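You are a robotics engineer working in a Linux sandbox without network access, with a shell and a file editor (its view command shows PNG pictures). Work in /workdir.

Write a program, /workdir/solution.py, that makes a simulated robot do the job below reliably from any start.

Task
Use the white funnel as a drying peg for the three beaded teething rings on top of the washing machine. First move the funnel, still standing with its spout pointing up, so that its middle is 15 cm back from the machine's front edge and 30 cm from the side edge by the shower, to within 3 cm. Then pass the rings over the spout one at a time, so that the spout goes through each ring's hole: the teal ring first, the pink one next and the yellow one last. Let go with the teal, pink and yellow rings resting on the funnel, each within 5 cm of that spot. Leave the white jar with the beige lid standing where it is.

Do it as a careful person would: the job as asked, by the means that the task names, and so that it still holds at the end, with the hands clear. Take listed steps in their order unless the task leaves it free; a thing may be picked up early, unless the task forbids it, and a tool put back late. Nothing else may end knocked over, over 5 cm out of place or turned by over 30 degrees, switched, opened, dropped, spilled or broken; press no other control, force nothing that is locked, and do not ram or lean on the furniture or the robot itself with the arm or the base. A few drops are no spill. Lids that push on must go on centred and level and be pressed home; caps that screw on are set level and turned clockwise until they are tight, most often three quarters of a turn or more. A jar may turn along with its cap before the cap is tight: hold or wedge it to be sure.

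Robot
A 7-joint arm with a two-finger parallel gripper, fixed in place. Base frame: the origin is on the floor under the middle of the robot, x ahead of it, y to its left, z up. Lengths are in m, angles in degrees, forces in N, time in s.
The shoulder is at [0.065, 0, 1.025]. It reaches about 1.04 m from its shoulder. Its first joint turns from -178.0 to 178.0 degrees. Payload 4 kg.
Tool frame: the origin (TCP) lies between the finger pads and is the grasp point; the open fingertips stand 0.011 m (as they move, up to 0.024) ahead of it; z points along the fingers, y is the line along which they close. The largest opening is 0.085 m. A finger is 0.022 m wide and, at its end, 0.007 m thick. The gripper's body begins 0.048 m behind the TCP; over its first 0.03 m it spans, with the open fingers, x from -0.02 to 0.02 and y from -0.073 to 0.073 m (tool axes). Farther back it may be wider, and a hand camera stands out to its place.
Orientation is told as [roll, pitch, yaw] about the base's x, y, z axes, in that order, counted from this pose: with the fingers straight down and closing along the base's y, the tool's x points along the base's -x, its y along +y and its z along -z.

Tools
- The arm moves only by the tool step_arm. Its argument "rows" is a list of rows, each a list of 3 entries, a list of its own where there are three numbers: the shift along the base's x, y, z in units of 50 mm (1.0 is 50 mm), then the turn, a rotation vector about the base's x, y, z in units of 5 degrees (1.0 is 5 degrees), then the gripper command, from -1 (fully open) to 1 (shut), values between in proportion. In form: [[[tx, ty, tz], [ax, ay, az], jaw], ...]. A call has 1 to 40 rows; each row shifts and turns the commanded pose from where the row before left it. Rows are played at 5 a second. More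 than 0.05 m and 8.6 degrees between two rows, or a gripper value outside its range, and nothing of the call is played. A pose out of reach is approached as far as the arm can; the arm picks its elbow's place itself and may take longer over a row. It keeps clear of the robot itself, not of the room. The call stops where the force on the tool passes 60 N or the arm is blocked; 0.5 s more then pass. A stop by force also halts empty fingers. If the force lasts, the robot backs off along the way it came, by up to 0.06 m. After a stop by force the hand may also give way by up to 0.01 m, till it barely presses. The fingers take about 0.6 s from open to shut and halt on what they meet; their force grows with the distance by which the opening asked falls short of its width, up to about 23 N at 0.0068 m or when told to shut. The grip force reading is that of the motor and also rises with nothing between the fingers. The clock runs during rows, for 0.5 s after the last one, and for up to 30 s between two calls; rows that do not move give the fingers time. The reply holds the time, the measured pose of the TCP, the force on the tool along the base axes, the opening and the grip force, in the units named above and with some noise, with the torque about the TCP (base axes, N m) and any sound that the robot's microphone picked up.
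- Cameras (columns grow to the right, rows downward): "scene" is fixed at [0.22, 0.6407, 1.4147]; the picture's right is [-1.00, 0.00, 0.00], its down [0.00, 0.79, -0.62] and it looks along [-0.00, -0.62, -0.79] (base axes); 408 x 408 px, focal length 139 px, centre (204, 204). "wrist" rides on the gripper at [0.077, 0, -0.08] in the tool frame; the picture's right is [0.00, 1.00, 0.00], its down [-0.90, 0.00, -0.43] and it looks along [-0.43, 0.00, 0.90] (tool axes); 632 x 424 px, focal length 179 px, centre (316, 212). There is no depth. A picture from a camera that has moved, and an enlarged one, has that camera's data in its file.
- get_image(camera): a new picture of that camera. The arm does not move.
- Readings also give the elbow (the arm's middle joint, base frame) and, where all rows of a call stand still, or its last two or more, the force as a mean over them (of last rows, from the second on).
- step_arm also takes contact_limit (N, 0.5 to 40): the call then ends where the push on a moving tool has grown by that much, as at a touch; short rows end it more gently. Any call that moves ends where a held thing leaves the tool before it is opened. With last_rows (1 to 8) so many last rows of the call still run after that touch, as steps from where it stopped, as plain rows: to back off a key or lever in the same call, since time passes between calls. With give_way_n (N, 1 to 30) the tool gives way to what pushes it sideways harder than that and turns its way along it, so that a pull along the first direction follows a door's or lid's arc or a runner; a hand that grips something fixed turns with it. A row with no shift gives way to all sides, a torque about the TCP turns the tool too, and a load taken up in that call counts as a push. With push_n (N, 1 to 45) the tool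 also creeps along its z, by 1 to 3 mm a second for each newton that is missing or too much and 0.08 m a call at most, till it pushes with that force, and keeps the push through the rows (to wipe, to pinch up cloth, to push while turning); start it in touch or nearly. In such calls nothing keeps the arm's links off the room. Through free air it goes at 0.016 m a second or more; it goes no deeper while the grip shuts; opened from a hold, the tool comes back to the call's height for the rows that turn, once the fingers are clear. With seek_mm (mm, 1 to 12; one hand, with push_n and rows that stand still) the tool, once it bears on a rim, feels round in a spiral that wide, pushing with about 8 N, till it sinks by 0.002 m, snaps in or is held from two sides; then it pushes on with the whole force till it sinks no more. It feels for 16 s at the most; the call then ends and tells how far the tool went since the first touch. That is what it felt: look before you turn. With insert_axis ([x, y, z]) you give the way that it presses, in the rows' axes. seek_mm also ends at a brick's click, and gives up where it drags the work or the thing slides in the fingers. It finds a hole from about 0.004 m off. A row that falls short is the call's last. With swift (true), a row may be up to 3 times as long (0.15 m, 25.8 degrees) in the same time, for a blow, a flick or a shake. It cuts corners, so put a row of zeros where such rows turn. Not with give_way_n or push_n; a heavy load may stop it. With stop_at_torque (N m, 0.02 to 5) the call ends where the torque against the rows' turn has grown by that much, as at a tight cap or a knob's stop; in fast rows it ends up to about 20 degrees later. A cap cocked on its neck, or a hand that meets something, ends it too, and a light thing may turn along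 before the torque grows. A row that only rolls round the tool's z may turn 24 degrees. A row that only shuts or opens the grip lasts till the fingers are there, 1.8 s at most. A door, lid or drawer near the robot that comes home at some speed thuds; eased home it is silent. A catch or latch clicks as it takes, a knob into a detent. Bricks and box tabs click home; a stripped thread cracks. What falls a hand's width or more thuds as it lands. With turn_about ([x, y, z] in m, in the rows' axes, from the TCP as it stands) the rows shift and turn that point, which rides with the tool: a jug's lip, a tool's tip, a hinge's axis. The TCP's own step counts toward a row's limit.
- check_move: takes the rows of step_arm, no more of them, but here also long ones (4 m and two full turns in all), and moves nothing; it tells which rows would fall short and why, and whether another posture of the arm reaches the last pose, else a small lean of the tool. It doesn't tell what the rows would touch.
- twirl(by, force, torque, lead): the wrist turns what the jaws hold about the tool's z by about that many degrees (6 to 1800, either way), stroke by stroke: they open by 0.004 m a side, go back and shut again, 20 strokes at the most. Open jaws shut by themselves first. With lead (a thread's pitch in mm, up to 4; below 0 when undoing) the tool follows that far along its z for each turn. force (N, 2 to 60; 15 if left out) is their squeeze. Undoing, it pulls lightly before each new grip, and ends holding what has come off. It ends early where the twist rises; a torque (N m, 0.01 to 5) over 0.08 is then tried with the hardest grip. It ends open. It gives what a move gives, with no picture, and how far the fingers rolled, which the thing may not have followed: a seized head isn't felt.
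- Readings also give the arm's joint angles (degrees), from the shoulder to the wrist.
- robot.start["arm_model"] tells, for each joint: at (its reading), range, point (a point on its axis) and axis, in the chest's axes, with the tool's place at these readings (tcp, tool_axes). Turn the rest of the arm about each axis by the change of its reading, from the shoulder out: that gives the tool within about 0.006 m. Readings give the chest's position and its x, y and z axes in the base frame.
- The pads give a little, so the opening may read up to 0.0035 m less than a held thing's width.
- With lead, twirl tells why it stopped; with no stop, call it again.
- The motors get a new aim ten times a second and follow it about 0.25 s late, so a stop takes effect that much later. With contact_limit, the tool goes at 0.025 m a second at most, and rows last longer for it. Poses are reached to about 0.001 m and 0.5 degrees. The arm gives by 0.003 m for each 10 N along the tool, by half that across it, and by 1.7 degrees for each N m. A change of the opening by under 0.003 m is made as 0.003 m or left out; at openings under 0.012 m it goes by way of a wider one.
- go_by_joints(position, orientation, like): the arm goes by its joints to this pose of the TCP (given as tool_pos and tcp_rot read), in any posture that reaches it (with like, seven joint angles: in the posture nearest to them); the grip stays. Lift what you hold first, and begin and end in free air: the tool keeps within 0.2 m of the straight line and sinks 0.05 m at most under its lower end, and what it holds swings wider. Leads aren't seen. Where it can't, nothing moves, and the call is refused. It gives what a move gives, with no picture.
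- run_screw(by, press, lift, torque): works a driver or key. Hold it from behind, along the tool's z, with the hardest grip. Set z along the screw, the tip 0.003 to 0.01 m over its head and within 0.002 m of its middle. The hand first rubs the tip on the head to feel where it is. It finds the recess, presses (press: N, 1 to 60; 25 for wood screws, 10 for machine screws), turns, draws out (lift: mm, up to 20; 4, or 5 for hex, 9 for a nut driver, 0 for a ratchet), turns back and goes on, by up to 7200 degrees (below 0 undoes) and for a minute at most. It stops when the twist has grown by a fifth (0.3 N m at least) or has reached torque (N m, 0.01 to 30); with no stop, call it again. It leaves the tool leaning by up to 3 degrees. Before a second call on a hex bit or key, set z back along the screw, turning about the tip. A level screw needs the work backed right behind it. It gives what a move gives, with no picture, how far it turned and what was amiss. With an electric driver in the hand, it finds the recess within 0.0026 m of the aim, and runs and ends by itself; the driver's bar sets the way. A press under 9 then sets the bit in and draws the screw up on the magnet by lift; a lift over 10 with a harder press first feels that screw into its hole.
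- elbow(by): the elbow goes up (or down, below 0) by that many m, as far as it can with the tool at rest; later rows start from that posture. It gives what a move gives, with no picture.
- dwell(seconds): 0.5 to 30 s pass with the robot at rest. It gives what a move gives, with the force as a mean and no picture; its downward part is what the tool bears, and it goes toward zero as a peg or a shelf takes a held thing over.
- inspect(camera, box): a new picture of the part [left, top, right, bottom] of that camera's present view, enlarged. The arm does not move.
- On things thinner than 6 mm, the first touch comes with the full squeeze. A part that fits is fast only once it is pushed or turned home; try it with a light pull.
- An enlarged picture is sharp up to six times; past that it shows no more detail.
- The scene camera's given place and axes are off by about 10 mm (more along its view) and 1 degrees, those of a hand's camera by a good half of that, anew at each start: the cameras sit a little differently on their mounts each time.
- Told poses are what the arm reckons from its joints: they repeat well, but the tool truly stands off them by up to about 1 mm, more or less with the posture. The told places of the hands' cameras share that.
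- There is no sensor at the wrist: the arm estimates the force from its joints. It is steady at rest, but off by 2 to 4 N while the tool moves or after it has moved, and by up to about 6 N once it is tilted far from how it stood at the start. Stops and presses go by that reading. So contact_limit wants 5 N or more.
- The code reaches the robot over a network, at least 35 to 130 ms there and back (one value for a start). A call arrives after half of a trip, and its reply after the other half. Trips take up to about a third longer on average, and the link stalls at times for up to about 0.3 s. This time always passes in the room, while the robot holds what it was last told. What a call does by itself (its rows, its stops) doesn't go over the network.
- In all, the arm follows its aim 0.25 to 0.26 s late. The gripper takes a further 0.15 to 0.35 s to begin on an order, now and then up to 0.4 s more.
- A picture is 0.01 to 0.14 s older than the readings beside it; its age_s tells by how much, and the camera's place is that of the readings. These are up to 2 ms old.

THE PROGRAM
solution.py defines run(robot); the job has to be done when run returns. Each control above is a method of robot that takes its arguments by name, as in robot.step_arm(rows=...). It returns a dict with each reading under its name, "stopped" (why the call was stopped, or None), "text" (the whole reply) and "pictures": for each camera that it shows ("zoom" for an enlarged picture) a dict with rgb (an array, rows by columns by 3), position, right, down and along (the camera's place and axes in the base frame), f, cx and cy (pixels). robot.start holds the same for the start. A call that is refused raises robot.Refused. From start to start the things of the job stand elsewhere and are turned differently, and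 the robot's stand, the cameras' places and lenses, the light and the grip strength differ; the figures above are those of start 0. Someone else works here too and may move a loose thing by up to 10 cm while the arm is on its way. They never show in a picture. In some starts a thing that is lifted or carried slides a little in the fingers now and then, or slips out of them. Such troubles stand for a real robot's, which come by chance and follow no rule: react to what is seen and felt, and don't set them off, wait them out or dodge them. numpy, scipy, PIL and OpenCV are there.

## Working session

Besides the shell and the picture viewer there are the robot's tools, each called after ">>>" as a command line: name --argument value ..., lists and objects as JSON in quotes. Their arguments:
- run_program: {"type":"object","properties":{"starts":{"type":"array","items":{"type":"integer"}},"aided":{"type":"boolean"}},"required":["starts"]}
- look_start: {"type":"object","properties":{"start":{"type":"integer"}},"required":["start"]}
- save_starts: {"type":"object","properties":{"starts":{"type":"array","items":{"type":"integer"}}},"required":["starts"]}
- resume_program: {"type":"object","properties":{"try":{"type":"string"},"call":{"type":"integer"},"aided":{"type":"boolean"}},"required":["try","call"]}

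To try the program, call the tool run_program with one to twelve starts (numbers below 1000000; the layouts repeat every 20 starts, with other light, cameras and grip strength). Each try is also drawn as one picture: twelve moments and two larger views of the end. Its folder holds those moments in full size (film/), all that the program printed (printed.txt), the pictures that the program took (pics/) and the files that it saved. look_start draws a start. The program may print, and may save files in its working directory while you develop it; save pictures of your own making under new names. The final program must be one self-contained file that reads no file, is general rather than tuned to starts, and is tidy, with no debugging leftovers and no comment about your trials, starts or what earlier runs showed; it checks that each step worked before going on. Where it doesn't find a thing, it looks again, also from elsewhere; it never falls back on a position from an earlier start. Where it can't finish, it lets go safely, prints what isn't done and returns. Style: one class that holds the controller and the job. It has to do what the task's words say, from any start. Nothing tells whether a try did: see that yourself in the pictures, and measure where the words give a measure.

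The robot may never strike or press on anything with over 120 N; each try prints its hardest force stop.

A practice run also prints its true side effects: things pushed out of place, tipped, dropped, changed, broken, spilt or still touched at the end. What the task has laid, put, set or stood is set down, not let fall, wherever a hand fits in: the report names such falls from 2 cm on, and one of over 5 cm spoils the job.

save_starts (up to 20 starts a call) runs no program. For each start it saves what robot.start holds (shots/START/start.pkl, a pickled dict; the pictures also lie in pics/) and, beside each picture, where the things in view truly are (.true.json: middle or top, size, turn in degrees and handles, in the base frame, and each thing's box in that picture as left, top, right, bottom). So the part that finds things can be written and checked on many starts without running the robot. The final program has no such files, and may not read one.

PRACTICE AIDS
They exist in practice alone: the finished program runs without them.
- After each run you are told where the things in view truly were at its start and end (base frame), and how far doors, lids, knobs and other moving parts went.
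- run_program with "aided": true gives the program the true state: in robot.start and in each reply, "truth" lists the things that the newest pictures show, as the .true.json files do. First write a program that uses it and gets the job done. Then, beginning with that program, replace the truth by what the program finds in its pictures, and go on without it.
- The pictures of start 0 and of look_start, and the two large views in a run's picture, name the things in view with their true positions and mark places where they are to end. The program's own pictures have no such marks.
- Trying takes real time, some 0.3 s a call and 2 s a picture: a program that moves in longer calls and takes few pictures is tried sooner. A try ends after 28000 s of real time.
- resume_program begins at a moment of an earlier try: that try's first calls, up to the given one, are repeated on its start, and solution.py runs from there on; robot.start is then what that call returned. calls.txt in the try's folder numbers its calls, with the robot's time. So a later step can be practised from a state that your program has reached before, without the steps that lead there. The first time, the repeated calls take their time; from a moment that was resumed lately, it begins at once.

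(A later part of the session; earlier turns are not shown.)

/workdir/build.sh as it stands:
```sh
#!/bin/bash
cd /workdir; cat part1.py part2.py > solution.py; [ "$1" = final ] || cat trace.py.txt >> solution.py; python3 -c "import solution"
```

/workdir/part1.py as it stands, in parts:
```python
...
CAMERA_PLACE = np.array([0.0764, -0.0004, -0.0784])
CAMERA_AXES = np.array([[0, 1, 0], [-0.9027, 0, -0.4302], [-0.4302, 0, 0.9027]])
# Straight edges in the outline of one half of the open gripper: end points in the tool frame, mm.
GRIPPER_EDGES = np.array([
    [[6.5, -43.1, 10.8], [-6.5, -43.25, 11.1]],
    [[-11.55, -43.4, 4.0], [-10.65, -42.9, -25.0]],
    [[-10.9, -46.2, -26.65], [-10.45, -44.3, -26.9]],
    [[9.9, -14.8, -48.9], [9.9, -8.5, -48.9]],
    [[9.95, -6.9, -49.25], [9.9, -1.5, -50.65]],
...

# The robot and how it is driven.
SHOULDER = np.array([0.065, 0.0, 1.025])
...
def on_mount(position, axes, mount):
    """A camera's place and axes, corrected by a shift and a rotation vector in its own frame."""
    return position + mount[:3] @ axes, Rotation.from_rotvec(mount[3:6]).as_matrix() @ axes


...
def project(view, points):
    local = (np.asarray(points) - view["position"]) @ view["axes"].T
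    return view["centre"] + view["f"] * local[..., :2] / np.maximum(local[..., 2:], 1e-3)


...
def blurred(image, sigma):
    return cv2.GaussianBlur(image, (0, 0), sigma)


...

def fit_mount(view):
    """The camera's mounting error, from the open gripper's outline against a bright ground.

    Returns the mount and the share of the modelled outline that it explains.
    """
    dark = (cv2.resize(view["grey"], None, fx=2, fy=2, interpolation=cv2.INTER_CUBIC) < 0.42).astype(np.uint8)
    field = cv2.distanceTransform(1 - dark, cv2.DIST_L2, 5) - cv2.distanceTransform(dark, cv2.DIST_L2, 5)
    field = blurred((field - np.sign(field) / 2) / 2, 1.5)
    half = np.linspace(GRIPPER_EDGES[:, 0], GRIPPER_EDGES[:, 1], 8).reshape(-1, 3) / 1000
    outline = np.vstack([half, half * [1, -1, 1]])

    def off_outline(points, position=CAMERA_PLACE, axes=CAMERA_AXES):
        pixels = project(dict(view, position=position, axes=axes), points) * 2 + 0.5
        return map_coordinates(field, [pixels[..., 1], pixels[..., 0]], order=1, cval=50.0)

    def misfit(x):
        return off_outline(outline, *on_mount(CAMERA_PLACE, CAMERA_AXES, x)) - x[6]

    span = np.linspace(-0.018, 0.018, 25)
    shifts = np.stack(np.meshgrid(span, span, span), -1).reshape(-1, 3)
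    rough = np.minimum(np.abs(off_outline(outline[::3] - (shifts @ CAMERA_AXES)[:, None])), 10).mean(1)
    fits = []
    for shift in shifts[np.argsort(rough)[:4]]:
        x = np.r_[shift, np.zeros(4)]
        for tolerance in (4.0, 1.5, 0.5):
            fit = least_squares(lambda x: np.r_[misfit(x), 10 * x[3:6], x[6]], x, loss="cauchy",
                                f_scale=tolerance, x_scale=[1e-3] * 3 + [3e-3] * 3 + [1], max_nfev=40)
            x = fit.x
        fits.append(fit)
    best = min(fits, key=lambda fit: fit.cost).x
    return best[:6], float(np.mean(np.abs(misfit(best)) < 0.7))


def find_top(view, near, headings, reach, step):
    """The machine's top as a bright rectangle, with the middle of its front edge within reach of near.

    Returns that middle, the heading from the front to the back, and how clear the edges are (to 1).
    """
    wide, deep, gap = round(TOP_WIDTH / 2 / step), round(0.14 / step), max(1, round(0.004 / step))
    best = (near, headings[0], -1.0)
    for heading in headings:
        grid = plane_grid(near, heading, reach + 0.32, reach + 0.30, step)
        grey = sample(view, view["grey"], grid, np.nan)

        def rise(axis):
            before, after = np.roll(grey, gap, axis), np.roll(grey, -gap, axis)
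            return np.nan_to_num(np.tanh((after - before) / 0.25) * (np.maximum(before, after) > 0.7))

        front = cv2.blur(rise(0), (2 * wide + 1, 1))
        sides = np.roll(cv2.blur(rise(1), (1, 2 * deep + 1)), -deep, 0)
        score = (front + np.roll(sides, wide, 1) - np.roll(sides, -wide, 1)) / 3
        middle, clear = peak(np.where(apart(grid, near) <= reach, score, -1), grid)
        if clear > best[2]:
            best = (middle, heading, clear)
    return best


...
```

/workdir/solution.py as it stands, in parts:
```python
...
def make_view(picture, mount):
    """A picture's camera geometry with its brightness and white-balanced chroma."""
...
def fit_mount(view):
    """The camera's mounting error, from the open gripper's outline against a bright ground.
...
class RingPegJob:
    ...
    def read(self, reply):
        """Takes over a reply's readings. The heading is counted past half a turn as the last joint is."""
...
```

```bash
cd /workdir && ls -la runs/043_start416/pics/ && cat runs/043_start416/calls.txt | cut -c1-250; cat pp.py
```

```text
total 2276
drwxr-xr-x 2 agent agent   4096 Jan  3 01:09 .
drwxr-xr-x 4 agent agent   4096 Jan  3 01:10 ..
-rw-r--r-- 1 agent agent    199 Jan  1  1970 000_scene.json
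-rw-r--r-- 1 agent agent 299045 Jan  1  1970 000_scene.png
-rw-r--r-- 1 agent agent    198 Jan  1  1970 000_wrist.json
-rw-r--r-- 1 agent agent 444167 Jan  1  1970 000_wrist.png
-rw-r--r-- 1 agent agent    198 Jan  1  1970 004_wrist.json
-rw-r--r-- 1 agent agent 408832 Jan  1  1970 004_wrist.png
-rw-r--r-- 1 agent agent    197 Jan  1  1970 008_zoom.json
-rw-r--r-- 1 agent agent 379352 Jan  1  1970 008_zoom.png
-rw-r--r-- 1 agent agent    196 Jan  1  1970 010_zoom.json
-rw-r--r-- 1 agent agent 381014 Jan  1  1970 010_zoom.png
-rw-r--r-- 1 agent agent    198 Jan  1  1970 012_zoom.json
-rw-r--r-- 1 agent agent 370571 Jan  1  1970 012_zoom.png
1 9.4 s step_arm
2 11.4 s step_arm
3 11.5 s get_image
4 18.8 s go_by_joints
5 19.8 s step_arm
6 19.9 s inspect
7 21.4 s step_arm
8 21.5 s inspect
9 23.4 s step_arm
10 23.5 s inspect
"""pp.py run out cols scale call... : montage of the pictures taken at the given call numbers"""
import sys,glob,re,os
from PIL import Image, ImageDraw
def pictures(run):
    d=glob.glob(f'/workdir/runs/{run}*')[0]
    calls=[int(l.split()[0]) for l in open(d+'/calls.txt') if l.split()[-1] in('inspect','get_image')]
    f=[x for x in sorted(glob.glob(d+'/pics/*.png'),key=lambda x:int(os.path.basename(x).split('_')[0])) if not os.path.basename(x).startswith('000')]
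    return dict(zip(calls,f))
if __name__=='__main__':
    out,cols,scale=sys.argv[1],int(sys.argv[2]),float(sys.argv[3])
    ims=[]
    for a in sys.argv[4:]:
        if ':' in a: run,a=a.split(':'); P=pictures(run)
        im=Image.open(P[int(a)]).convert('RGB'); im=im.resize((int(632*scale),int(424*scale)),Image.LANCZOS); ImageDraw.Draw(im).text((3,3),f'{run} #{a}',fill=(255,0,0)); ims.append(im)
    w,h=ims[0].size
    M=Image.new('RGB',(w*cols,h*-(-len(ims)//cols)))
    for i,im in enumerate(ims): M.paste(im,(i%cols*w,i//cols*h))
    M.save(out)
```

View /workdir/runs/043_start416/film.png

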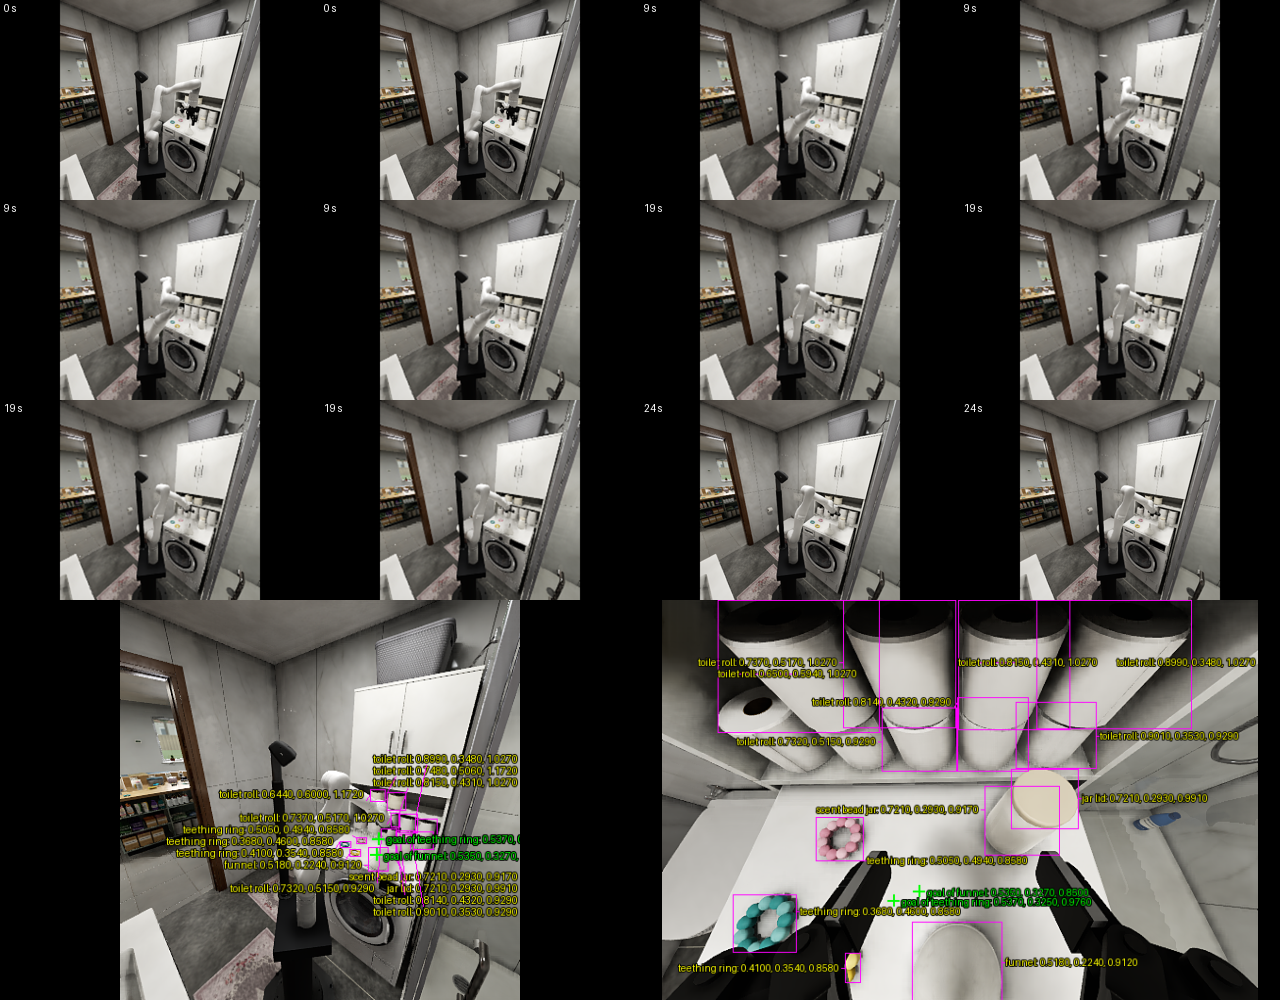

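```bash
cd /workdir && python3 pp.py /tmp/m.png 2 1 043_start416:6 8 10 043_start417:6 && cat runs/043_start416/pics/000_wrist.json runs/043_start416/pics/008_zoom.json runs/043_start417/pics/000_wrist.json; ls runs/043_start417/pics | head -5
```

```text
000_scene.json
000_scene.png
000_wrist.json
000_wrist.png
003_wrist.jsonTraceback (most recent call last):
  File "/workdir/pp.py", line 14, in <module>
    im=Image.open(P[int(a)]).convert('RGB'); im=im.resize((int(632*scale),int(424*scale)),Image.LANCZOS); ImageDraw.Draw(im).text((3,3),f'{run} #{a}',fill=(255,0,0)); ims.append(im)
                  ~^^^^^^^^
KeyError: 6
```

View /tmp/m.png

```text
The path /tmp/m.png does not exist. Please provide a valid path.
```

```bash
cd /workdir && head -8 runs/043_start417/calls.txt; python3 pp.py /tmp/m.png 2 1 043_start416:6 8 10 043_start417:5 ; cat runs/043_start416/pics/000_wrist.json runs/043_start416/pics/008_zoom.json runs/043_start417/pics/000_wrist.json; ls runs/043_start417/pics | head -8
```

```text
1 6.3 s step_arm
2 6.4 s get_image
3 11.0 s go_by_joints
4 12.0 s step_arm
5 12.1 s inspect
6 14.9 s step_arm
7 15.0 s get_image
8 15.3 s inspect
{"position": [0.2984, -0.0379, 1.2601], "right": [-0.0037, 1.0, -0.0021], "down": [0.9025, 0.0042, 0.4309], "along": [0.4309, -0.0003, -0.9025], "f": 178.8, "cx": 316.0, "cy": 212.0, "age_s": 0.036}{"position": [0.5486, 0.3444, 1.1658], "right": [0.7, -0.7141, -0.0017], "down": [-0.6503, -0.6364, -0.4147], "along": [0.2951, 0.2914, -0.9099], "f": 357.5, "cx": 316.0, "cy": 0.0, "age_s": 0.026}{"position": [0.3082, 0.2513, 1.2326], "right": [0.0002, 1.0, -0.0001], "down": [0.9031, -0.0002, 0.4294], "along": [0.4294, -0.0002, -0.9031], "f": 178.8, "cx": 316.0, "cy": 212.0, "age_s": 0.053}000_scene.json
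000_scene.png
000_wrist.json
000_wrist.png
003_wrist.json
003_wrist.png
007_zoom.json
007_zoom.png
```

View /tmp/m.png

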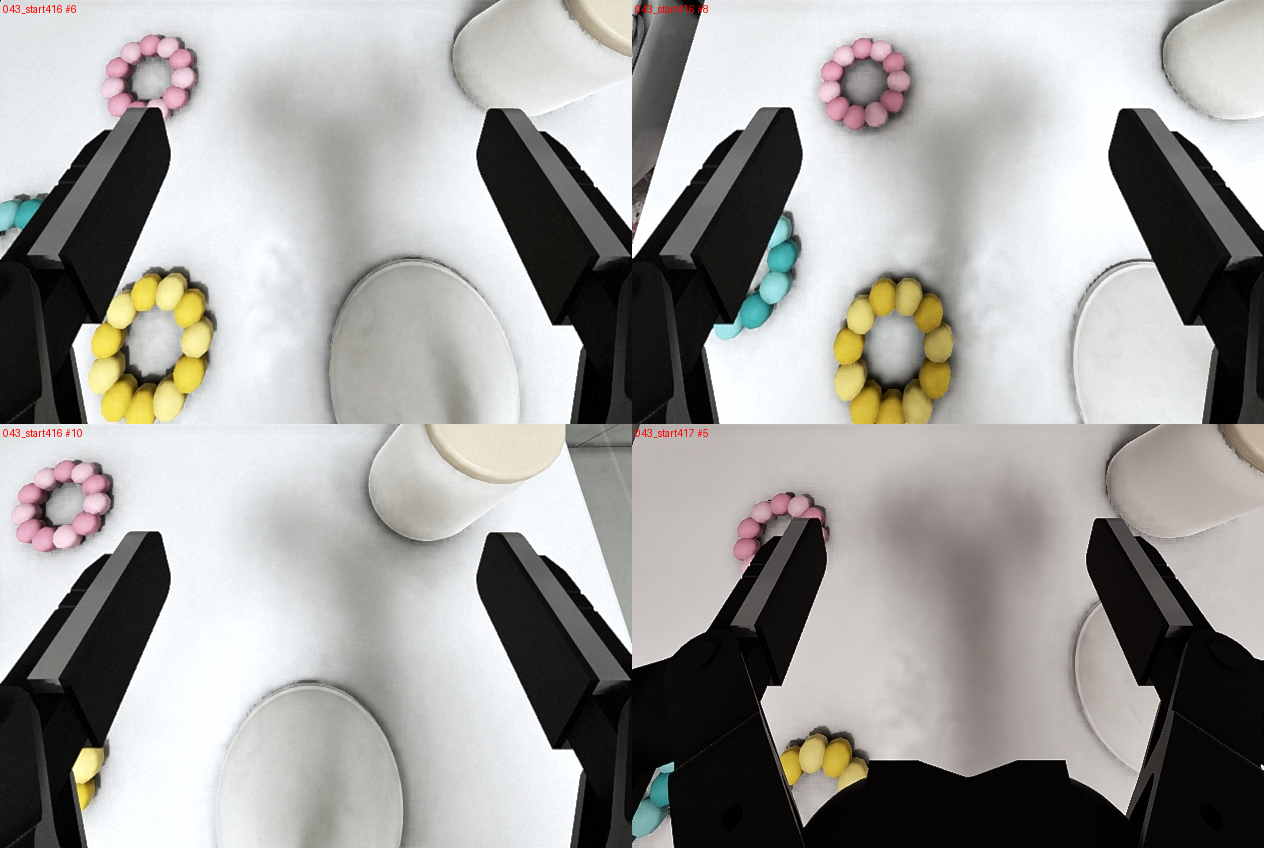

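```bash
cd /workdir && ls *.py | tr '\n' ' '; ls shots | wc -l; ls runs | wc -l; cat > c1.py <<'EOF'
import json,glob,sys,numpy as np
from PIL import Image
import solution as S
def load(f):
    d=json.load(open(f[:-4]+'.json')); d['rgb']=np.array(Image.open(f).convert('RGB')); return d
if __name__=='__main__':
    for f in sorted(glob.glob('runs/043_start416/pics/*zoom.png')):
        v=S.make_view(load(f),np.zeros(6))
        m,s=S.fit_mount(v)
        print(f,np.round(m[:3]*1000,1),np.round(np.degrees(m[3:]),2),s)
EOF
export OMP_NUM_THREADS=1 OPENBLAS_NUM_THREADS=1; python3 c1.py; nproc
```

```text
dev.py fitset.py fk.py held.py mont.py p1b.py part1.py part1_v1.py part1_v2.py part1_v3.py part2.py part2_v1.py part2_v2.py part2_v3.py part2_v4.py part2_v5.py pp.py sm.py solution.py t1.py t10.py t11.py t12.py t13.py t14.py t15.py t16.py t17.py t18.py t19.py t2.py t20.py t21.py t22.py t23.py t24.py t3.py t4.py t5.py t6.py t7.py t8.py t9.py vis.py 120
134
runs/043_start416/pics/008_zoom.png [-2.1 -4.6 15.9] [-0.32 -0.08  0.25] 0.5267857142857143
runs/043_start416/pics/010_zoom.png [-2.  -5.1 16.2] [-0.05 -0.09  0.21] 0.5357142857142857
runs/043_start416/pics/012_zoom.png [-2.  -4.9 16. ] [-0.19 -0.08  0.19] 0.5446428571428571
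1
```

```bash
cd /workdir && cat > c2.py <<'EOF'
import json,glob,sys,pickle,re,numpy as np
from c1 import load
import solution as S
out={}
for d in sorted(glob.glob('runs/*_start*')):
    n=int(d.split('start')[1].split('_')[0]) if d.split('start')[1].split('_')[0].isdigit() else None
    if n is None or n in out: continue
    fs=sorted(glob.glob(d+'/pics/*zoom.png'))
    if not fs: continue
    p=load(fs[0])
    if abs(p['cy'])>2 or abs(p['f']/2-179)>25 or p['along'][2]>-0.85 or p['along'][2]<-0.95: continue
    m,s=S.fit_mount(S.make_view(p,np.zeros(6)))
    out[n]=(fs[0],m,s,p['f'])
    print(n,fs[0],np.round(m[:3]*1000,1),np.round(np.degrees(m[3:]),2),round(s,2),p['f'],flush=True)
pickle.dump(out,open('mounts.pkl','wb'))
M=np.array([v[1] for v in out.values()])
print(len(M),'mean',M.mean(0)*1000,'sd',M[:,:3].std(0)*1000,np.degrees(M[:,3:].std(0)))
EOF
export OMP_NUM_THREADS=1 OPENBLAS_NUM_THREADS=1; time python3 c2.py
```

```text
117 runs/027_start117/pics/008_zoom.png [  1.5  -0.3 -15.4] [ 0.48  0.29 -0.57] 0.96 357.5
301 runs/027_start301/pics/007_zoom.png [ -0.3   2.  -10. ] [ 0.13 -0.37 -0.2 ] 0.99 357.5
307 runs/027_start307/pics/008_zoom.png [-2.1 -3.4 -1.5] [-0.05  0.43  0.38] 0.98 357.5
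311 runs/027_start311/pics/007_zoom.png [  6.4   2.  -16.4] [-0.44 -0.28  0.41] 0.92 357.5
316 runs/027_start316/pics/008_zoom.png [-4.9  0.9  3.5] [ 0.13 -1.09 -0.42] 1.0 357.5
324 runs/027_start324/pics/007_zoom.png [ 1.6 -0.3 -5.7] [-0.18  0.15  0.45] 0.99 357.5
328 runs/027_start328/pics/007_zoom.png [ 3.5 -0.4 -8.8] [-0.05  0.42 -0.71] 0.98 357.5
341 runs/027_start341/pics/007_zoom.png [ 4.3 -3.8  4.9] [-0.31 -0.52 -0.69] 1.0 357.5
345 runs/027_start345/pics/007_zoom.png [-3.4 -2.5  3.9] [0.29 0.42 0.57] 1.0 357.5
357 runs/027_start357/pics/007_zoom.png [ -1.3  -4.9 -16.3] [0.73 0.42 0.74] 0.98 357.5
363 runs/027_start363/pics/007_zoom.png [-2.7  4.8 -1.6] [-0.54  0.22 -0.14] 1.0 357.5
366 runs/027_start366/pics/007_zoom.png [6.4 4.  4.3] [-0.18  0.38  0.19] 1.0 357.5
400 runs/040_start400/pics/007_zoom.png [ 0.1  4.5 -8.4] [-0.44 -0.53  0.  ] 1.0 357.5
401 runs/040_start401/pics/007_zoom.png [-0.7  2.2  1.6] [0.3  0.6  0.06] 0.97 357.5
402 runs/040_start402/pics/008_zoom.png [-0.5 -3.1 -8.6] [-0.51  0.31  0.08] 0.99 357.5
403 runs/040_start403/pics/007_zoom.png [  0.8  -2.9 -12.9] [-0.02 -0.7  -0.1 ] 0.99 357.5
404 runs/040_start404/pics/007_zoom.png [ -0.1   0.3 -12.1] [-0.42 -0.66 -0.98] 1.0 357.5
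405 runs/040_start405/pics/007_zoom.png [ 4.1 -1.2 -5.4] [-0.03  0.04  0.8 ] 1.0 357.5
406 runs/040_start406/pics/007_zoom.png [-4.2 -1.3  0.3] [ 0.58 -0.1  -0.1 ] 0.93 357.5
407 runs/040_start407/pics/007_zoom.png [ -0.2   1.  -15.2] [0.56 0.08 0.41] 0.96 357.5
408 runs/040_start408/pics/007_zoom.png [ 0.8  2.8 -7.2] [-0.3  -0.17  0.01] 1.0 357.5
409 runs/040_start409/pics/007_zoom.png [ 0.3 -3.2 -7. ] [ 0.06  0.41 -0.3 ] 1.0 357.5
410 runs/040_start410/pics/007_zoom.png [ 0.4  2.3 -0.2] [-0.06 -0.6  -0.58] 0.95 357.5
411 runs/040_start411/pics/007_zoom.png [ 3.1 -3.2  1.9] [-0.59 -0.16  0.06] 0.92 357.5
412 runs/043_start412/pics/007_zoom.png [-2.8 -2.9 -8.3] [0.35 0.34 0.44] 1.0 357.5
413 runs/043_start413/pics/007_zoom.png [ 2.  -1.8  4.7] [ 0.25  0.4  -0.42] 0.97 357.5
414 runs/043_start414/pics/007_zoom.png [1.7 1.7 1.6] [ 0.27 -0.48 -0.04] 0.99 357.5
415 runs/043_start415/pics/007_zoom.png [  3.9   1.5 -10.9] [ 0.03  0.07 -0.04] 0.98 357.5
416 runs/043_start416/pics/008_zoom.png [-2.1 -4.6 15.9] [-0.32 -0.08  0.25] 0.53 357.5
417 runs/043_start417/pics/007_zoom.png [-3.  -6.4 -1.5] [ 0.12 -0.19  0.16] 0.97 357.5
418 runs/043_start418/pics/007_zoom.png [ 4.9 -4.  -4.1] [-0.14 -0.46 -0.47] 0.99 357.5
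419 runs/043_start419/pics/007_zoom.png [1.7 3.5 2. ] [ 0.03  0.01 -0.28] 1.0 357.5
420 runs/043_start420/pics/007_zoom.png [-3.2  4.9  4.5] [-0.36  0.11  0.06] 1.0 357.5
421 runs/043_start421/pics/008_zoom.png [-4.1 -1.7  9. ] [-0.31  0.16  0.06] 0.95 357.5
422 runs/043_start422/pics/007_zoom.png [ 3.4 -0.7  3.6] [-0.19  0.55  0.35] 0.99 357.5
423 runs/043_start423/pics/007_zoom.png [ 2.9 -2.4 -5.4] [ 0.42 -0.31 -0.3 ] 0.98 357.5
36 mean [ 0.50822166 -0.46449991 -3.35900708 -0.35401045 -0.43960702 -0.41564653] sd [2.98722579 2.9716952  7.64583493] [0.3403974  0.41277256 0.41329361]
real	0m5.336s
user	0m5.019s
sys	0m0.283s
```

```bash
cd /workdir && python3 - <<'EOF'
s=open('part1.py').read()
old=s[s.index('def fit_mount(view):'):s.index('def find_top(')]
new='''def fit_mount(view):
    """The camera's mounting error, from the open gripper's outline against a bright ground.

    Returns the mount and the share that it explains of the outline in view; the palm may lie outside the picture.
    """
    dark = (cv2.resize(view["grey"], None, fx=2, fy=2, interpolation=cv2.INTER_CUBIC) < 0.42).astype(np.uint8)
    field = cv2.distanceTransform(1 - dark, cv2.DIST_L2, 5) - cv2.distanceTransform(dark, cv2.DIST_L2, 5)
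    field = blurred((field - np.sign(field) / 2) / 2, 1.5)
    half = np.linspace(GRIPPER_EDGES[:, 0], GRIPPER_EDGES[:, 1], 8).reshape(-1, 3) / 1000
    outline = np.vstack([half, half * [1, -1, 1]])

    def off_outline(points, position=CAMERA_PLACE, axes=CAMERA_AXES, outside=2.0):
        pixels = project(dict(view, position=position, axes=axes), points) * 2 + 0.5
        return map_coordinates(field, [pixels[..., 1], pixels[..., 0]], order=1, cval=outside)

    def misfit(x, outside=2.0):
        return off_outline(outline, *on_mount(CAMERA_PLACE, CAMERA_AXES, x), outside) - x[6]

    across, along = np.linspace(-0.015, 0.015, 21), np.linspace(-0.03, 0.03, 41)
    shifts = np.stack(np.meshgrid(across, across, along), -1).reshape(-1, 3)
    rough = np.minimum(np.abs(off_outline(outline[::3] - (shifts @ CAMERA_AXES)[:, None])), 10).mean(1)
    fits = []
    for shift in shifts[np.argsort(rough)[:8]]:
        x = np.r_[shift, np.zeros(4)]
        for tolerance in (4.0, 1.5, 0.5):
            fit = least_squares(lambda x: np.r_[misfit(x), 10 * x[3:6], x[6]], x, loss="cauchy",
                                f_scale=tolerance, x_scale=[1e-3] * 3 + [3e-3] * 3 + [1], max_nfev=40)
            x = fit.x
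        fits.append(fit)
    best = min(fits, key=lambda fit: fit.cost).x
    off = np.abs(misfit(best, np.nan))
    return best[:6], float(np.sum(off < 0.7) / max(np.isfinite(off).sum(), len(off) / 2))


'''
open('part1_v4.py','w').write(s)
open('part1.py','w').write(s.replace(old,new))
EOF
./build.sh final; cat > c3.py <<'EOF'
import pickle,numpy as np,glob
from c1 import load
import solution as S
M=pickle.load(open('mounts.pkl','rb'))
D=[];D2=[]
for n,(f,m0,s0,_) in M.items():
    p=load(f); v=S.make_view(p,np.zeros(6))
    m,s=S.fit_mount(v)
    E=S.GRIPPER_EDGES; S.GRIPPER_EDGES=E[[0,1,2,6]]
    m2,s2=S.fit_mount(v); S.GRIPPER_EDGES=E
    d=np.r_[(m-m0)[:3]*1000,np.degrees((m-m0)[3:])]; d2=np.r_[(m2-m0)[:3]*1000,np.degrees((m2-m0)[3:])]
    D.append(d);D2.append(d2)
    print(n,round(s0,2),round(s,2),np.round(d,2),'| fingers',round(s2,2),np.round(d2,2))
print(np.mean(D2,0),np.std(D2,0))
EOF
export OMP_NUM_THREADS=1 OPENBLAS_NUM_THREADS=1; python3 c1.py; time python3 c3.py
```

```text
runs/043_start416/pics/008_zoom.png [-4.9 -3.8 14.3] [-1.59 -1.06  1.13] 0.5483870967741935
runs/043_start416/pics/010_zoom.png [-1.9 -9.2 12.3] [-0.04  0.11  0.09] 0.5
runs/043_start416/pics/012_zoom.png [-0.1  1.8 30.5] [ 1.   -1.97  2.76] 0.3392857142857143
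117 0.96 0.96 [ 0.  0. -0. -0.  0.  0.] | fingers 0.92 [ 0.92 -0.2   0.13  0.12  0.34 -0.17]
301 0.99 0.99 [ 0.  0. -0. -0.  0. -0.] | fingers 0.98 [-0.5  -0.68  0.3   0.39 -0.18  0.12]
307 0.98 0.98 [ 0.  0. -0. -0.  0. -0.] | fingers 0.97 [-0.13 -0.13  0.1   0.09 -0.05  0.04]
311 0.92 0.92 [0. 0. 0. 0. 0. 0.] | fingers 0.88 [-0.62 -0.71  0.24  0.36 -0.21  0.15]
316 1.0 1.0 [ 0. -0.  0.  0.  0. -0.] | fingers 1.0 [-0.33  0.28 -0.13 -0.18 -0.12  0.09]
324 0.99 0.99 [ 0.  0.  0.  0.  0. -0.] | fingers 1.0 [-0.11  0.04 -0.05 -0.03 -0.04  0.03]
328 0.98 0.98 [ 0. -0.  0.  0.  0.  0.] | fingers 0.98 [ 0.38  0.09 -0.06 -0.06  0.14 -0.08]
341 1.0 1.0 [ 0. -0. -0.  0.  0. -0.] | fingers 1.0 [ 0.12 -0.29  0.15  0.19  0.05 -0.02]
345 1.0 1.0 [0. 0. 0. 0. 0. 0.] | fingers 1.0 [ 0.43  0.12 -0.11 -0.09  0.16 -0.1 ]
357 0.98 0.98 [-0. -0.  0.  0. -0.  0.] | fingers 0.97 [ 0.41  0.11 -0.04 -0.06  0.15 -0.08]
363 1.0 1.0 [ 0.  0. -0. -0.  0.  0.] | fingers 1.0 [-0.07 -0.21  0.09  0.13 -0.02  0.02]
366 1.0 1.0 [0. 0. 0. 0. 0. 0.] | fingers 1.0 [-0.19 -0.34  0.09  0.21 -0.08  0.04]
400 1.0 1.0 [ 0.  0.  0. -0. -0.  0.] | fingers 1.0 [ 0.23  0.15 -0.05 -0.09  0.09 -0.05]
401 0.97 0.97 [-0.  0. -0. -0. -0.  0.] | fingers 0.97 [ 0.07 -0.39  0.18  0.25  0.03 -0.  ]
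402 0.99 0.99 [ 0.  0.  0.  0. -0.  0.] | fingers 0.98 [-0.81 -0.18  0.12  0.11 -0.29  0.19]
403 0.99 0.99 [0. 0. 0. 0. 0. 0.] | fingers 0.98 [-0.09 -0.08  0.06  0.05 -0.03  0.02]
404 1.0 1.0 [0. 0. 0. 0. 0. 0.] | fingers 1.0 [ 0.27 -0.25  0.11  0.14  0.1  -0.05]
405 1.0 1.0 [-0. -0.  0.  0. -0. -0.] | fingers 1.0 [ 0.22  0.09 -0.02 -0.05  0.09 -0.04]
406 0.93 0.93 [-0. -0.  0.  0. -0.  0.] | fingers 0.89 [-0.61 -0.59  0.36  0.38 -0.24  0.13]
407 0.96 0.96 [-0.  0. -0. -0. -0.  0.] | fingers 0.92 [-0.09  0.17 -0.03 -0.09 -0.03  0.03]
408 1.0 1.0 [-0.  0. -0. -0. -0.  0.] | fingers 1.0 [ 0.04 -0.08  0.03  0.05  0.02 -0.  ]
409 1.0 1.0 [0. 0. 0. 0. 0. 0.] | fingers 1.0 [ 0.24 -0.01  0.01  0.01  0.1  -0.04]
410 0.95 0.95 [ 0.  0. -0. -0.  0. -0.] | fingers 0.94 [-0.73 -0.63  0.35  0.41 -0.28  0.18]
411 0.92 0.92 [-0.  0.  0. -0. -0.  0.] | fingers 0.86 [-0.39 -0.44  0.26  0.28 -0.16  0.08]
412 1.0 1.0 [ 0.  0. -0. -0.  0.  0.] | fingers 1.0 [ 0.21  0.4  -0.2  -0.23  0.08 -0.04]
413 0.97 0.97 [-0.  0. -0. -0. -0. -0.] | fingers 1.0 [ 0.09  0.18 -0.14 -0.13  0.03 -0.03]
414 0.99 0.99 [ 0.  0.  0. -0. -0. -0.] | fingers 1.0 [-0.39 -0.14  0.03  0.08 -0.15  0.1 ]
415 0.98 0.98 [ 0. -0.  0.  0.  0. -0.] | fingers 0.97 [-0.16 -0.16  0.07  0.09 -0.05  0.04]
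416 0.53 0.55 [-2.85  0.85 -1.64 -1.27 -0.99  0.88] | fingers 0.95 [-0.01 -0.01  0.01  0.01 -0.    0.  ]
417 0.97 0.97 [ 0. -0.  0.  0.  0. -0.] | fingers 0.97 [-0.37  0.54 -0.35 -0.35 -0.14  0.09]
418 0.99 0.99 [-0.  0. -0. -0. -0.  0.] | fingers 0.98 [-0.14  0.2  -0.16 -0.14 -0.04  0.04]
419 1.0 1.0 [ 0.  0.  0.  0. -0. -0.] | fingers 1.0 [-0.44 -0.04  0.03  0.03 -0.17  0.11]
420 1.0 1.0 [-0. -0.  0.  0. -0.  0.] | fingers 1.0 [ 0.12 -0.38  0.17  0.25  0.05 -0.03]
421 0.95 0.95 [-0. -0.  0.  0. -0.  0.] | fingers 0.91 [-0.78 -0.1   0.13  0.08 -0.32  0.19]
422 0.99 0.99 [ 0.  0. -0. -0.  0.  0.] | fingers 0.98 [-0.53 -0.14  0.02  0.08 -0.2   0.13]
423 0.98 0.98 [-0.  0. -0. -0. -0.  0.] | fingers 0.97 [-0.27 -0.53  0.26  0.31 -0.1   0.06]
[-0.1106698  -0.12122949  0.05352568  0.07272674 -0.04113638  0.03198336] [0.38179751 0.2954283  0.15383924 0.17940517 0.14426855 0.08525124]
real	0m14.076s
user	0m13.698s
sys	0m0.404s
```

```bash
cd /workdir && python3 - <<'EOF'
s=open('part1_v4.py').read()
old=s[s.index('def fit_mount(view):'):s.index('def find_top(')]
new='''def gripper_outline(edges):
    """Points along edges of one half of the gripper and along their mirror images."""
    half = np.linspace(edges[:, 0], edges[:, 1], 8).reshape(-1, 3) / 1000
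    return np.vstack([half, half * [1, -1, 1]])


def fit_mount(view):
    """The camera's mounting error, from the open gripper's outline against a bright ground.

    The fingers are always in view; the palm sharpens the fit as far as it shows.
    Returns the mount and the share of the modelled outline that it explains.
    """
    dark = (cv2.resize(view["grey"], None, fx=2, fy=2, interpolation=cv2.INTER_CUBIC) < 0.42).astype(np.uint8)
    field = cv2.distanceTransform(1 - dark, cv2.DIST_L2, 5) - cv2.distanceTransform(dark, cv2.DIST_L2, 5)
    field = blurred((field - np.sign(field) / 2) / 2, 1.5)
    fingers, palm = gripper_outline(FINGER_EDGES), gripper_outline(PALM_EDGES)

    def misfit(x, points):
        position, axes = on_mount(CAMERA_PLACE, CAMERA_AXES, x)
        pixels = project(dict(view, position=position, axes=axes), points) * 2 + 0.5
        return map_coordinates(field, [pixels[..., 1], pixels[..., 0]], order=1, cval=50.0) - x[6]

    def solve(x, points):
        for tolerance in (4.0, 1.5, 0.5):
            fit = least_squares(lambda x: np.r_[misfit(x, points), 10 * x[3:6], x[6]], x, loss="cauchy",
                                f_scale=tolerance, x_scale=[1e-3] * 3 + [3e-3] * 3 + [1], max_nfev=40)
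            x = fit.x
        return fit

    across, along = np.linspace(-0.015, 0.015, 21), np.linspace(-0.027, 0.027, 37)
    shifts = np.stack(np.meshgrid(across, across, along), -1).reshape(-1, 3)
    rough = np.minimum(np.abs(misfit(np.zeros(7), fingers[::3] - (shifts @ CAMERA_AXES)[:, None])), 10).mean(1)
    fits = [solve(np.r_[shift, np.zeros(4)], fingers) for shift in shifts[np.argsort(rough)[:6]]]
    best = min(fits, key=lambda fit: fit.cost).x
    outline = np.vstack([fingers, palm[np.abs(misfit(best, palm)) < 10]])
    best = solve(best, outline).x
    return best[:6], float(np.mean(np.abs(misfit(best, outline)) < 0.7))


'''
s=s.replace(old,new)
old=s[s.index('GRIPPER_EDGES = np.array(['):s.index('# The robot and how it is driven.')]
new='''FINGER_EDGES = np.array([
    [[6.5, -43.1, 10.8], [-6.5, -43.25, 11.1]],
    [[-11.55, -43.4, 4.0], [-10.65, -42.9, -25.0]],
    [[-10.9, -46.2, -26.65], [-10.45, -44.3, -26.9]],
    [[7.2, -56.05, -23.5], [7.2, -56.05, -13.0]],
])
PALM_EDGES = np.array([
    [[9.9, -14.8, -48.9], [9.9, -8.5, -48.9]],
    [[9.95, -6.9, -49.25], [9.9, -1.5, -50.65]],
    [[10.15, -15.4, -49.8], [10.05, -15.4, -50.6]],
])

'''
s=s.replace(old,new)
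open('part1.py','w').write(s)
EOF
./build.sh final; cat > c3.py <<'EOF'
import pickle,numpy as np,glob
from c1 import load
import solution as S
M=pickle.load(open('mounts.pkl','rb'))
for n,(f,m0,s0,_) in M.items():
    p=load(f); v=S.make_view(p,np.zeros(6))
    m,s=S.fit_mount(v)
    d=np.r_[(m-m0)[:3]*1000,np.degrees((m-m0)[3:])]
    print(n,round(s0,2),round(s,2),np.round(d,2))
EOF
export OMP_NUM_THREADS=1 OPENBLAS_NUM_THREADS=1; python3 c1.py; time python3 c3.py
```

```text
runs/043_start416/pics/008_zoom.png [-2.1 -4.7 16. ] [-0.29 -0.08  0.25] 0.921875
runs/043_start416/pics/010_zoom.png [-2.  -5.1 16.2] [-0.04 -0.09  0.21] 0.9375
runs/043_start416/pics/012_zoom.png [-2.  -4.9 16.1] [-0.17 -0.08  0.19] 0.953125
117 0.96 0.96 [ 0.  0. -0. -0.  0. -0.]
301 0.99 0.99 [ 0. -0.  0.  0.  0. -0.]
307 0.98 0.98 [ 0. -0.  0.  0.  0. -0.]
311 0.92 0.92 [-0.  0. -0. -0. -0.  0.]
316 1.0 1.0 [ 0. -0.  0.  0.  0.  0.]
324 0.99 0.99 [ 0. -0. -0.  0.  0. -0.]
328 0.98 0.98 [ 0. -0.  0.  0.  0. -0.]
341 1.0 1.0 [ 0. -0.  0.  0.  0.  0.]
345 1.0 1.0 [ 0.  0. -0. -0.  0.  0.]
357 0.98 0.98 [-0. -0.  0.  0. -0. -0.]
363 1.0 1.0 [-0. -0.  0.  0. -0.  0.]
366 1.0 1.0 [-0. -0.  0.  0. -0. -0.]
400 1.0 1.0 [-0.  0. -0. -0. -0. -0.]
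401 0.97 0.97 [-0.  0. -0. -0. -0.  0.]
402 0.99 0.99 [ 0. -0.  0.  0. -0. -0.]
403 0.99 0.99 [ 0. -0.  0.  0. -0. -0.]
404 1.0 1.0 [ 0.  0. -0. -0.  0.  0.]
405 1.0 1.0 [-0.  0. -0. -0. -0. -0.]
406 0.93 0.93 [ 0. -0.  0.  0. -0. -0.]
407 0.96 0.96 [-0. -0.  0.  0. -0.  0.]
408 1.0 1.0 [ 0. -0.  0.  0.  0. -0.]
409 1.0 1.0 [ 0. -0.  0.  0.  0.  0.]
410 0.95 0.95 [-0. -0.  0.  0.  0.  0.]
411 0.92 0.92 [ 0.  0. -0. -0. -0. -0.]
412 1.0 1.0 [-0. -0.  0.  0.  0.  0.]
413 0.97 0.97 [-0.  0. -0. -0. -0. -0.]
414 0.99 0.99 [-0.  0. -0. -0. -0.  0.]
415 0.98 0.98 [ 0. -0.  0.  0.  0. -0.]
416 0.53 0.92 [-0.01 -0.05  0.03  0.04 -0.    0.  ]
417 0.97 0.97 [ 0. -0.  0.  0.  0. -0.]
418 0.99 0.99 [-0.  0. -0. -0. -0.  0.]
419 1.0 1.0 [-0.  0. -0. -0. -0.  0.]
420 1.0 1.0 [-0.  0. -0. -0.  0.  0.]
421 0.95 0.95 [-0. -0.  0.  0. -0.  0.]
422 0.99 0.99 [ 0.  0. -0. -0. -0.  0.]
423 0.98 0.98 [-0. -0.  0.  0. -0.  0.]
real	0m6.643s
user	0m6.467s
sys	0m0.192s
```

```bash
cd /workdir && cat > c4.py <<'EOF'
import pickle,numpy as np,glob,cv2,sys
import solution as S
res=[]
lo=int(sys.argv[1]) if len(sys.argv)>1 else 0
for d in sorted(glob.glob('shots/*'),key=lambda d:int(d.split('/')[1])):
    n=int(d.split('/')[1])
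    if n<lo: continue
    p=dict(pickle.load(open(d+'/start.pkl','rb'))['pictures']['wrist'])
    rgb=np.asarray(p['rgb'])[212:424,158:474]
    p['rgb']=cv2.resize(rgb,None,fx=2,fy=2,interpolation=cv2.INTER_CUBIC); p['f']*=2; p['cx']=316; p['cy']=0
    v=S.make_view(p,np.zeros(6))
    best=None
    for k in (1,2,3.5):
        m,s=S.fit_mount(dict(v,grey=v['grey']*k))
        if best is None or s>best[1]: best=(m,s)
    res.append((n,)+best)
R=sorted(res,key=lambda r:-r[1][2])
for n,m,s in R[:22]+R[-5:]: print(n,np.round(m[:3]*1000,1),np.round(np.degrees(m[3:]),1),round(s,2))
M=np.array([m for n,m,s in res if s>0.6]); print(len(M),M[:,:3].mean(0)*1000,M[:,:3].std(0)*1000,M[:,:3].min(0)*1000,M[:,:3].max(0)*1000)
EOF
export OMP_NUM_THREADS=1 OPENBLAS_NUM_THREADS=1; time python3 c4.py
```

```text
365 [-0.3 -0.9 12.2] [-0.9  0.3 -0.3] 0.85
354 [-4.9 -1.8 11.2] [-0.   0.3  0.1] 0.91
369 [-6.   0.9 11. ] [-0.1  0.3 -0.1] 0.72
158 [ 7.5 -0.2  9.3] [-0.3 -0.   0.5] 0.88
18 [3.5 3.6 9.1] [ 0.6 -0.3  0.4] 0.84
348 [-9.9  2.   9. ] [-0.   0.2 -0.4] 0.85
153 [ 4.6 -1.2  8.1] [ 0.   0.5 -0.3] 0.96
125 [-0.   7.3  7.8] [ 0.2  0.2 -0. ] 0.74
1 [ 4.  -0.5  7.5] [ 0.3  0.2 -0.2] 0.94
351 [3.8 1.5 7.2] [ 0.6  0.3 -0.4] 0.83
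362 [1.6 2.5 7. ] [ 0.6 -0.5 -0.2] 0.88
11 [ 3.1 -2.   6.6] [ 0.2  0.  -0.6] 0.88
3 [0.9 0.1 5.8] [-0.  -0.  -0.3] 0.9
146 [-3.2  1.6  5.6] [0.2 0.  0. ] 0.89
105 [ 3.1 -2.6  5.4] [ 0.1  0.3 -0.3] 0.79
341 [ 4.5 -3.2  4.8] [-0.7 -0.4 -0.6] 0.88
0 [-1.9 -0.7  4.6] [-0.1  0.5 -0.1] 0.9
329 [2.8 3.9 4.4] [-0.2  0.3 -0.2] 0.91
366 [6.6 3.9 4.3] [-0.1  0.4  0.1] 0.96
315 [ 4.4 -1.3  4.3] [ 0.1  0.2 -0.1] 0.88
379 [-2.2  6.1  4. ] [-0.3 -0.  -0.5] 0.93
14 [2.7 0.1 3.9] [-0.  -0.1  0.2] 0.96
360 [  0.8  -0.1 -16. ] [-1.3  0.2  0.5] 0.88
357 [ -1.3  -4.9 -16.2] [0.7 0.4 0.7] 0.97
373 [  6.    6.5 -16.2] [-0.6  0.3  0.4] 0.91
302 [  1.5  -6.8 -16.3] [ 0.2 -0.4 -0.4] 0.89
311 [  6.4   2.6 -16.4] [-0.8 -0.1  0.7] 0.91
120 [ 1.31098419  0.55174394 -2.87018054] [3.66937931 3.15733001 6.66251706] [ -9.92742184  -9.97807871 -16.40890194] [11.41240692  7.58069651 12.22216785]
real	1m2.433s
user	1m1.111s
sys	0m1.472s
```

```bash
cd /workdir && sed -i 's/^for n,m,s in R\[:22\].*/for n,m,s in sorted(res,key=lambda r:-np.hypot(*r[1][:2]))[:12]: print(n,np.round(m[:3]*1000,1),np.round(np.degrees(m[3:]),1),round(s,2))/' c4.py && export OMP_NUM_THREADS=1 OPENBLAS_NUM_THREADS=1; python3 c4.py 300; ./build.sh; cat sum.sh; cat trace.py.txt
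```

```text
350 [  5.7 -10.   -6.7] [ 0.3 -0.1  0.2] 0.87
338 [11.4  1.4 -3.4] [-0.7 -0.1 -0.3] 0.93
334 [ 7.5  7.6 -4.1] [ 0.1  0.3 -0.1] 0.95
348 [-9.9  2.   9. ] [-0.   0.2 -0.4] 0.85
322 [-5.6  7.2 -2.7] [ 0.4 -0.1 -0.5] 0.84
373 [  6.    6.5 -16.2] [-0.6  0.3  0.4] 0.91
366 [6.6 3.9 4.3] [-0.1  0.4  0.1] 0.96
349 [ 0.4  7.4 -4.3] [-0.4 -0.2 -0.6] 0.94
339 [ -1.2   7.3 -11.8] [ 0.  -0.5 -0.1] 0.88
302 [  1.5  -6.8 -16.3] [ 0.2 -0.4 -0.4] 0.89
314 [ 4.6 -5.1 -3.8] [-0.1  0.6  0.2] 0.95
311 [  6.4   2.6 -16.4] [-0.8 -0.1  0.7] 0.91
80 [ 1.27476889  0.63046954 -3.17283893] [3.8865874  3.25467034 6.60660966] [ -9.92742184  -9.97807871 -16.40890194] [11.41240692  7.58069651 12.22216785]
#!/bin/bash
for r in runs/$1_*; do echo "${r#runs/}: $(grep -E '^(pick_ring|thread_ring|ring_is_seated|lay_ring_down|move_funnel)' $r/trace.txt | sed -E 's/pick_ring/P/; s/thread_ring\(\)/T/; s/ring_is_seated/S/; s/move_funnel\(\)/F/; s/ -> True//; s/ -> None//; s/ -> False/!/; s/\((.)[a-z]*\)/\1/' | tr '\n' ' ') | $(grep -E 'stopped|out of reach' $r/trace.txt | sed -E 's/^(#[0-9]+) t=[0-9.]+ n=[0-9c]+ \[[^,]*,[^,]*, ([^]]*)\].* w=([0-9.]+).* j=\[[^]]*\] /\1 z\2 w\3 /; s/stopped in row [0-9]+: //; s/the held thing left the tool.*/left/' | cut -c1-70 | tr '\n' ';')"; done


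_LOG = []
def _short(x):
    if isinstance(x, dict):
        return '{view}' if 'grey' in x else '{' + ' '.join(f'{k}={_short(v)}' for k, v in x.items()) + '}'
    if isinstance(x, np.ndarray):
        return str(np.round(x, 4).tolist()) if x.size < 8 else 'arr'
    if isinstance(x, (tuple, list)):
        return '(' + ', '.join(_short(v) for v in x) + ')'
    if isinstance(x, (float, np.floating)):
        return f'{x:.4g}'
    return str(x)
def _traced(name, f, skip, args=True):
    def g(*a, **k):
        r = f(*a, **k)
        _LOG.append(f"{name}({_short(a[skip:])[1:-1] if args else ''}) -> {_short(r)}")
        return r
    return g
for _n in ('fit_ring', 'fit_mount', 'spot_spout'):
    globals()[_n] = _traced(_n, globals()[_n], 1)
for _n in ('find_top', 'spot_funnel'):
    globals()[_n] = _traced(_n, globals()[_n], 1, False)
for _n in ('tip_over', 'note_beads', 'see_top_ring', 'carry_ring', 'funnel_target', 'funnel_route', 'survey', 'pick_ring', 'thread_ring', 'note_things', 'move_funnel', 'free_place', 'lay_ring_down', 'ring_is_seated', 'best_heading'):
    if hasattr(RingPegJob, _n):
        setattr(RingPegJob, _n, _traced(_n, getattr(RingPegJob, _n), 1, _n not in ('best_heading', 'see_spout', 'note_things')))
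_sr = spot_ring
def spot_ring(view, colour, grid, step):
    r = _sr(view, colour, grid, step)
    if step < 0.0015: _LOG.append(f'spot_ring({colour}) -> {_short(r)}')
    return r
class _Spy:
    def __init__(s, robot):
        s.r = robot; s.start = robot.start; s.Refused = robot.Refused; s.n = 0; s.p = 0
    def __getattr__(s, name):
        def g(**k):
            r = getattr(s.r, name)(**k); s.n += 1
            if 'tool_pos' in r:
                extra = [l for l in r['text'].split('\n') if not l.startswith(('joints allow','stopped')) and l.split(':')[0] not in ('mean force', 'clock', 'tool_pos', 'tcp_rot', 'wrist_force', 'torque', 'width', 'grasp_force', 'joint angles', 'elbow', 'chest position', 'chest axes')]
                _LOG.append(f"#{s.n} t={r['clock']} n={len(k.get('rows', []))}{'c' if 'contact_limit' in k else ''} {r['tool_pos']} {r['tcp_rot']} F{r['wrist_force']} w={r['width']} g={r['grasp_force']} j={[round(j) for j in r['joint angles']]} {r['stopped'] or ''} {extra or ''}")
            else:
                _LOG.append(f'#{s.n} {name}')
            if r.get('truth') and name != 'step_arm':
                _LOG.append('    truth ' + ' '.join(f"{t['name'][:4]}{t['centre']}/{t.get('tilt')}" for t in r['truth'] if t['name'] in ('funnel', 'teething ring')))
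            return r
        return g
_run = run
def run(robot):
    try:
        _run(_Spy(robot))
    finally:
        open('trace.txt', 'w').write('\n'.join(_LOG) + '\n')
```

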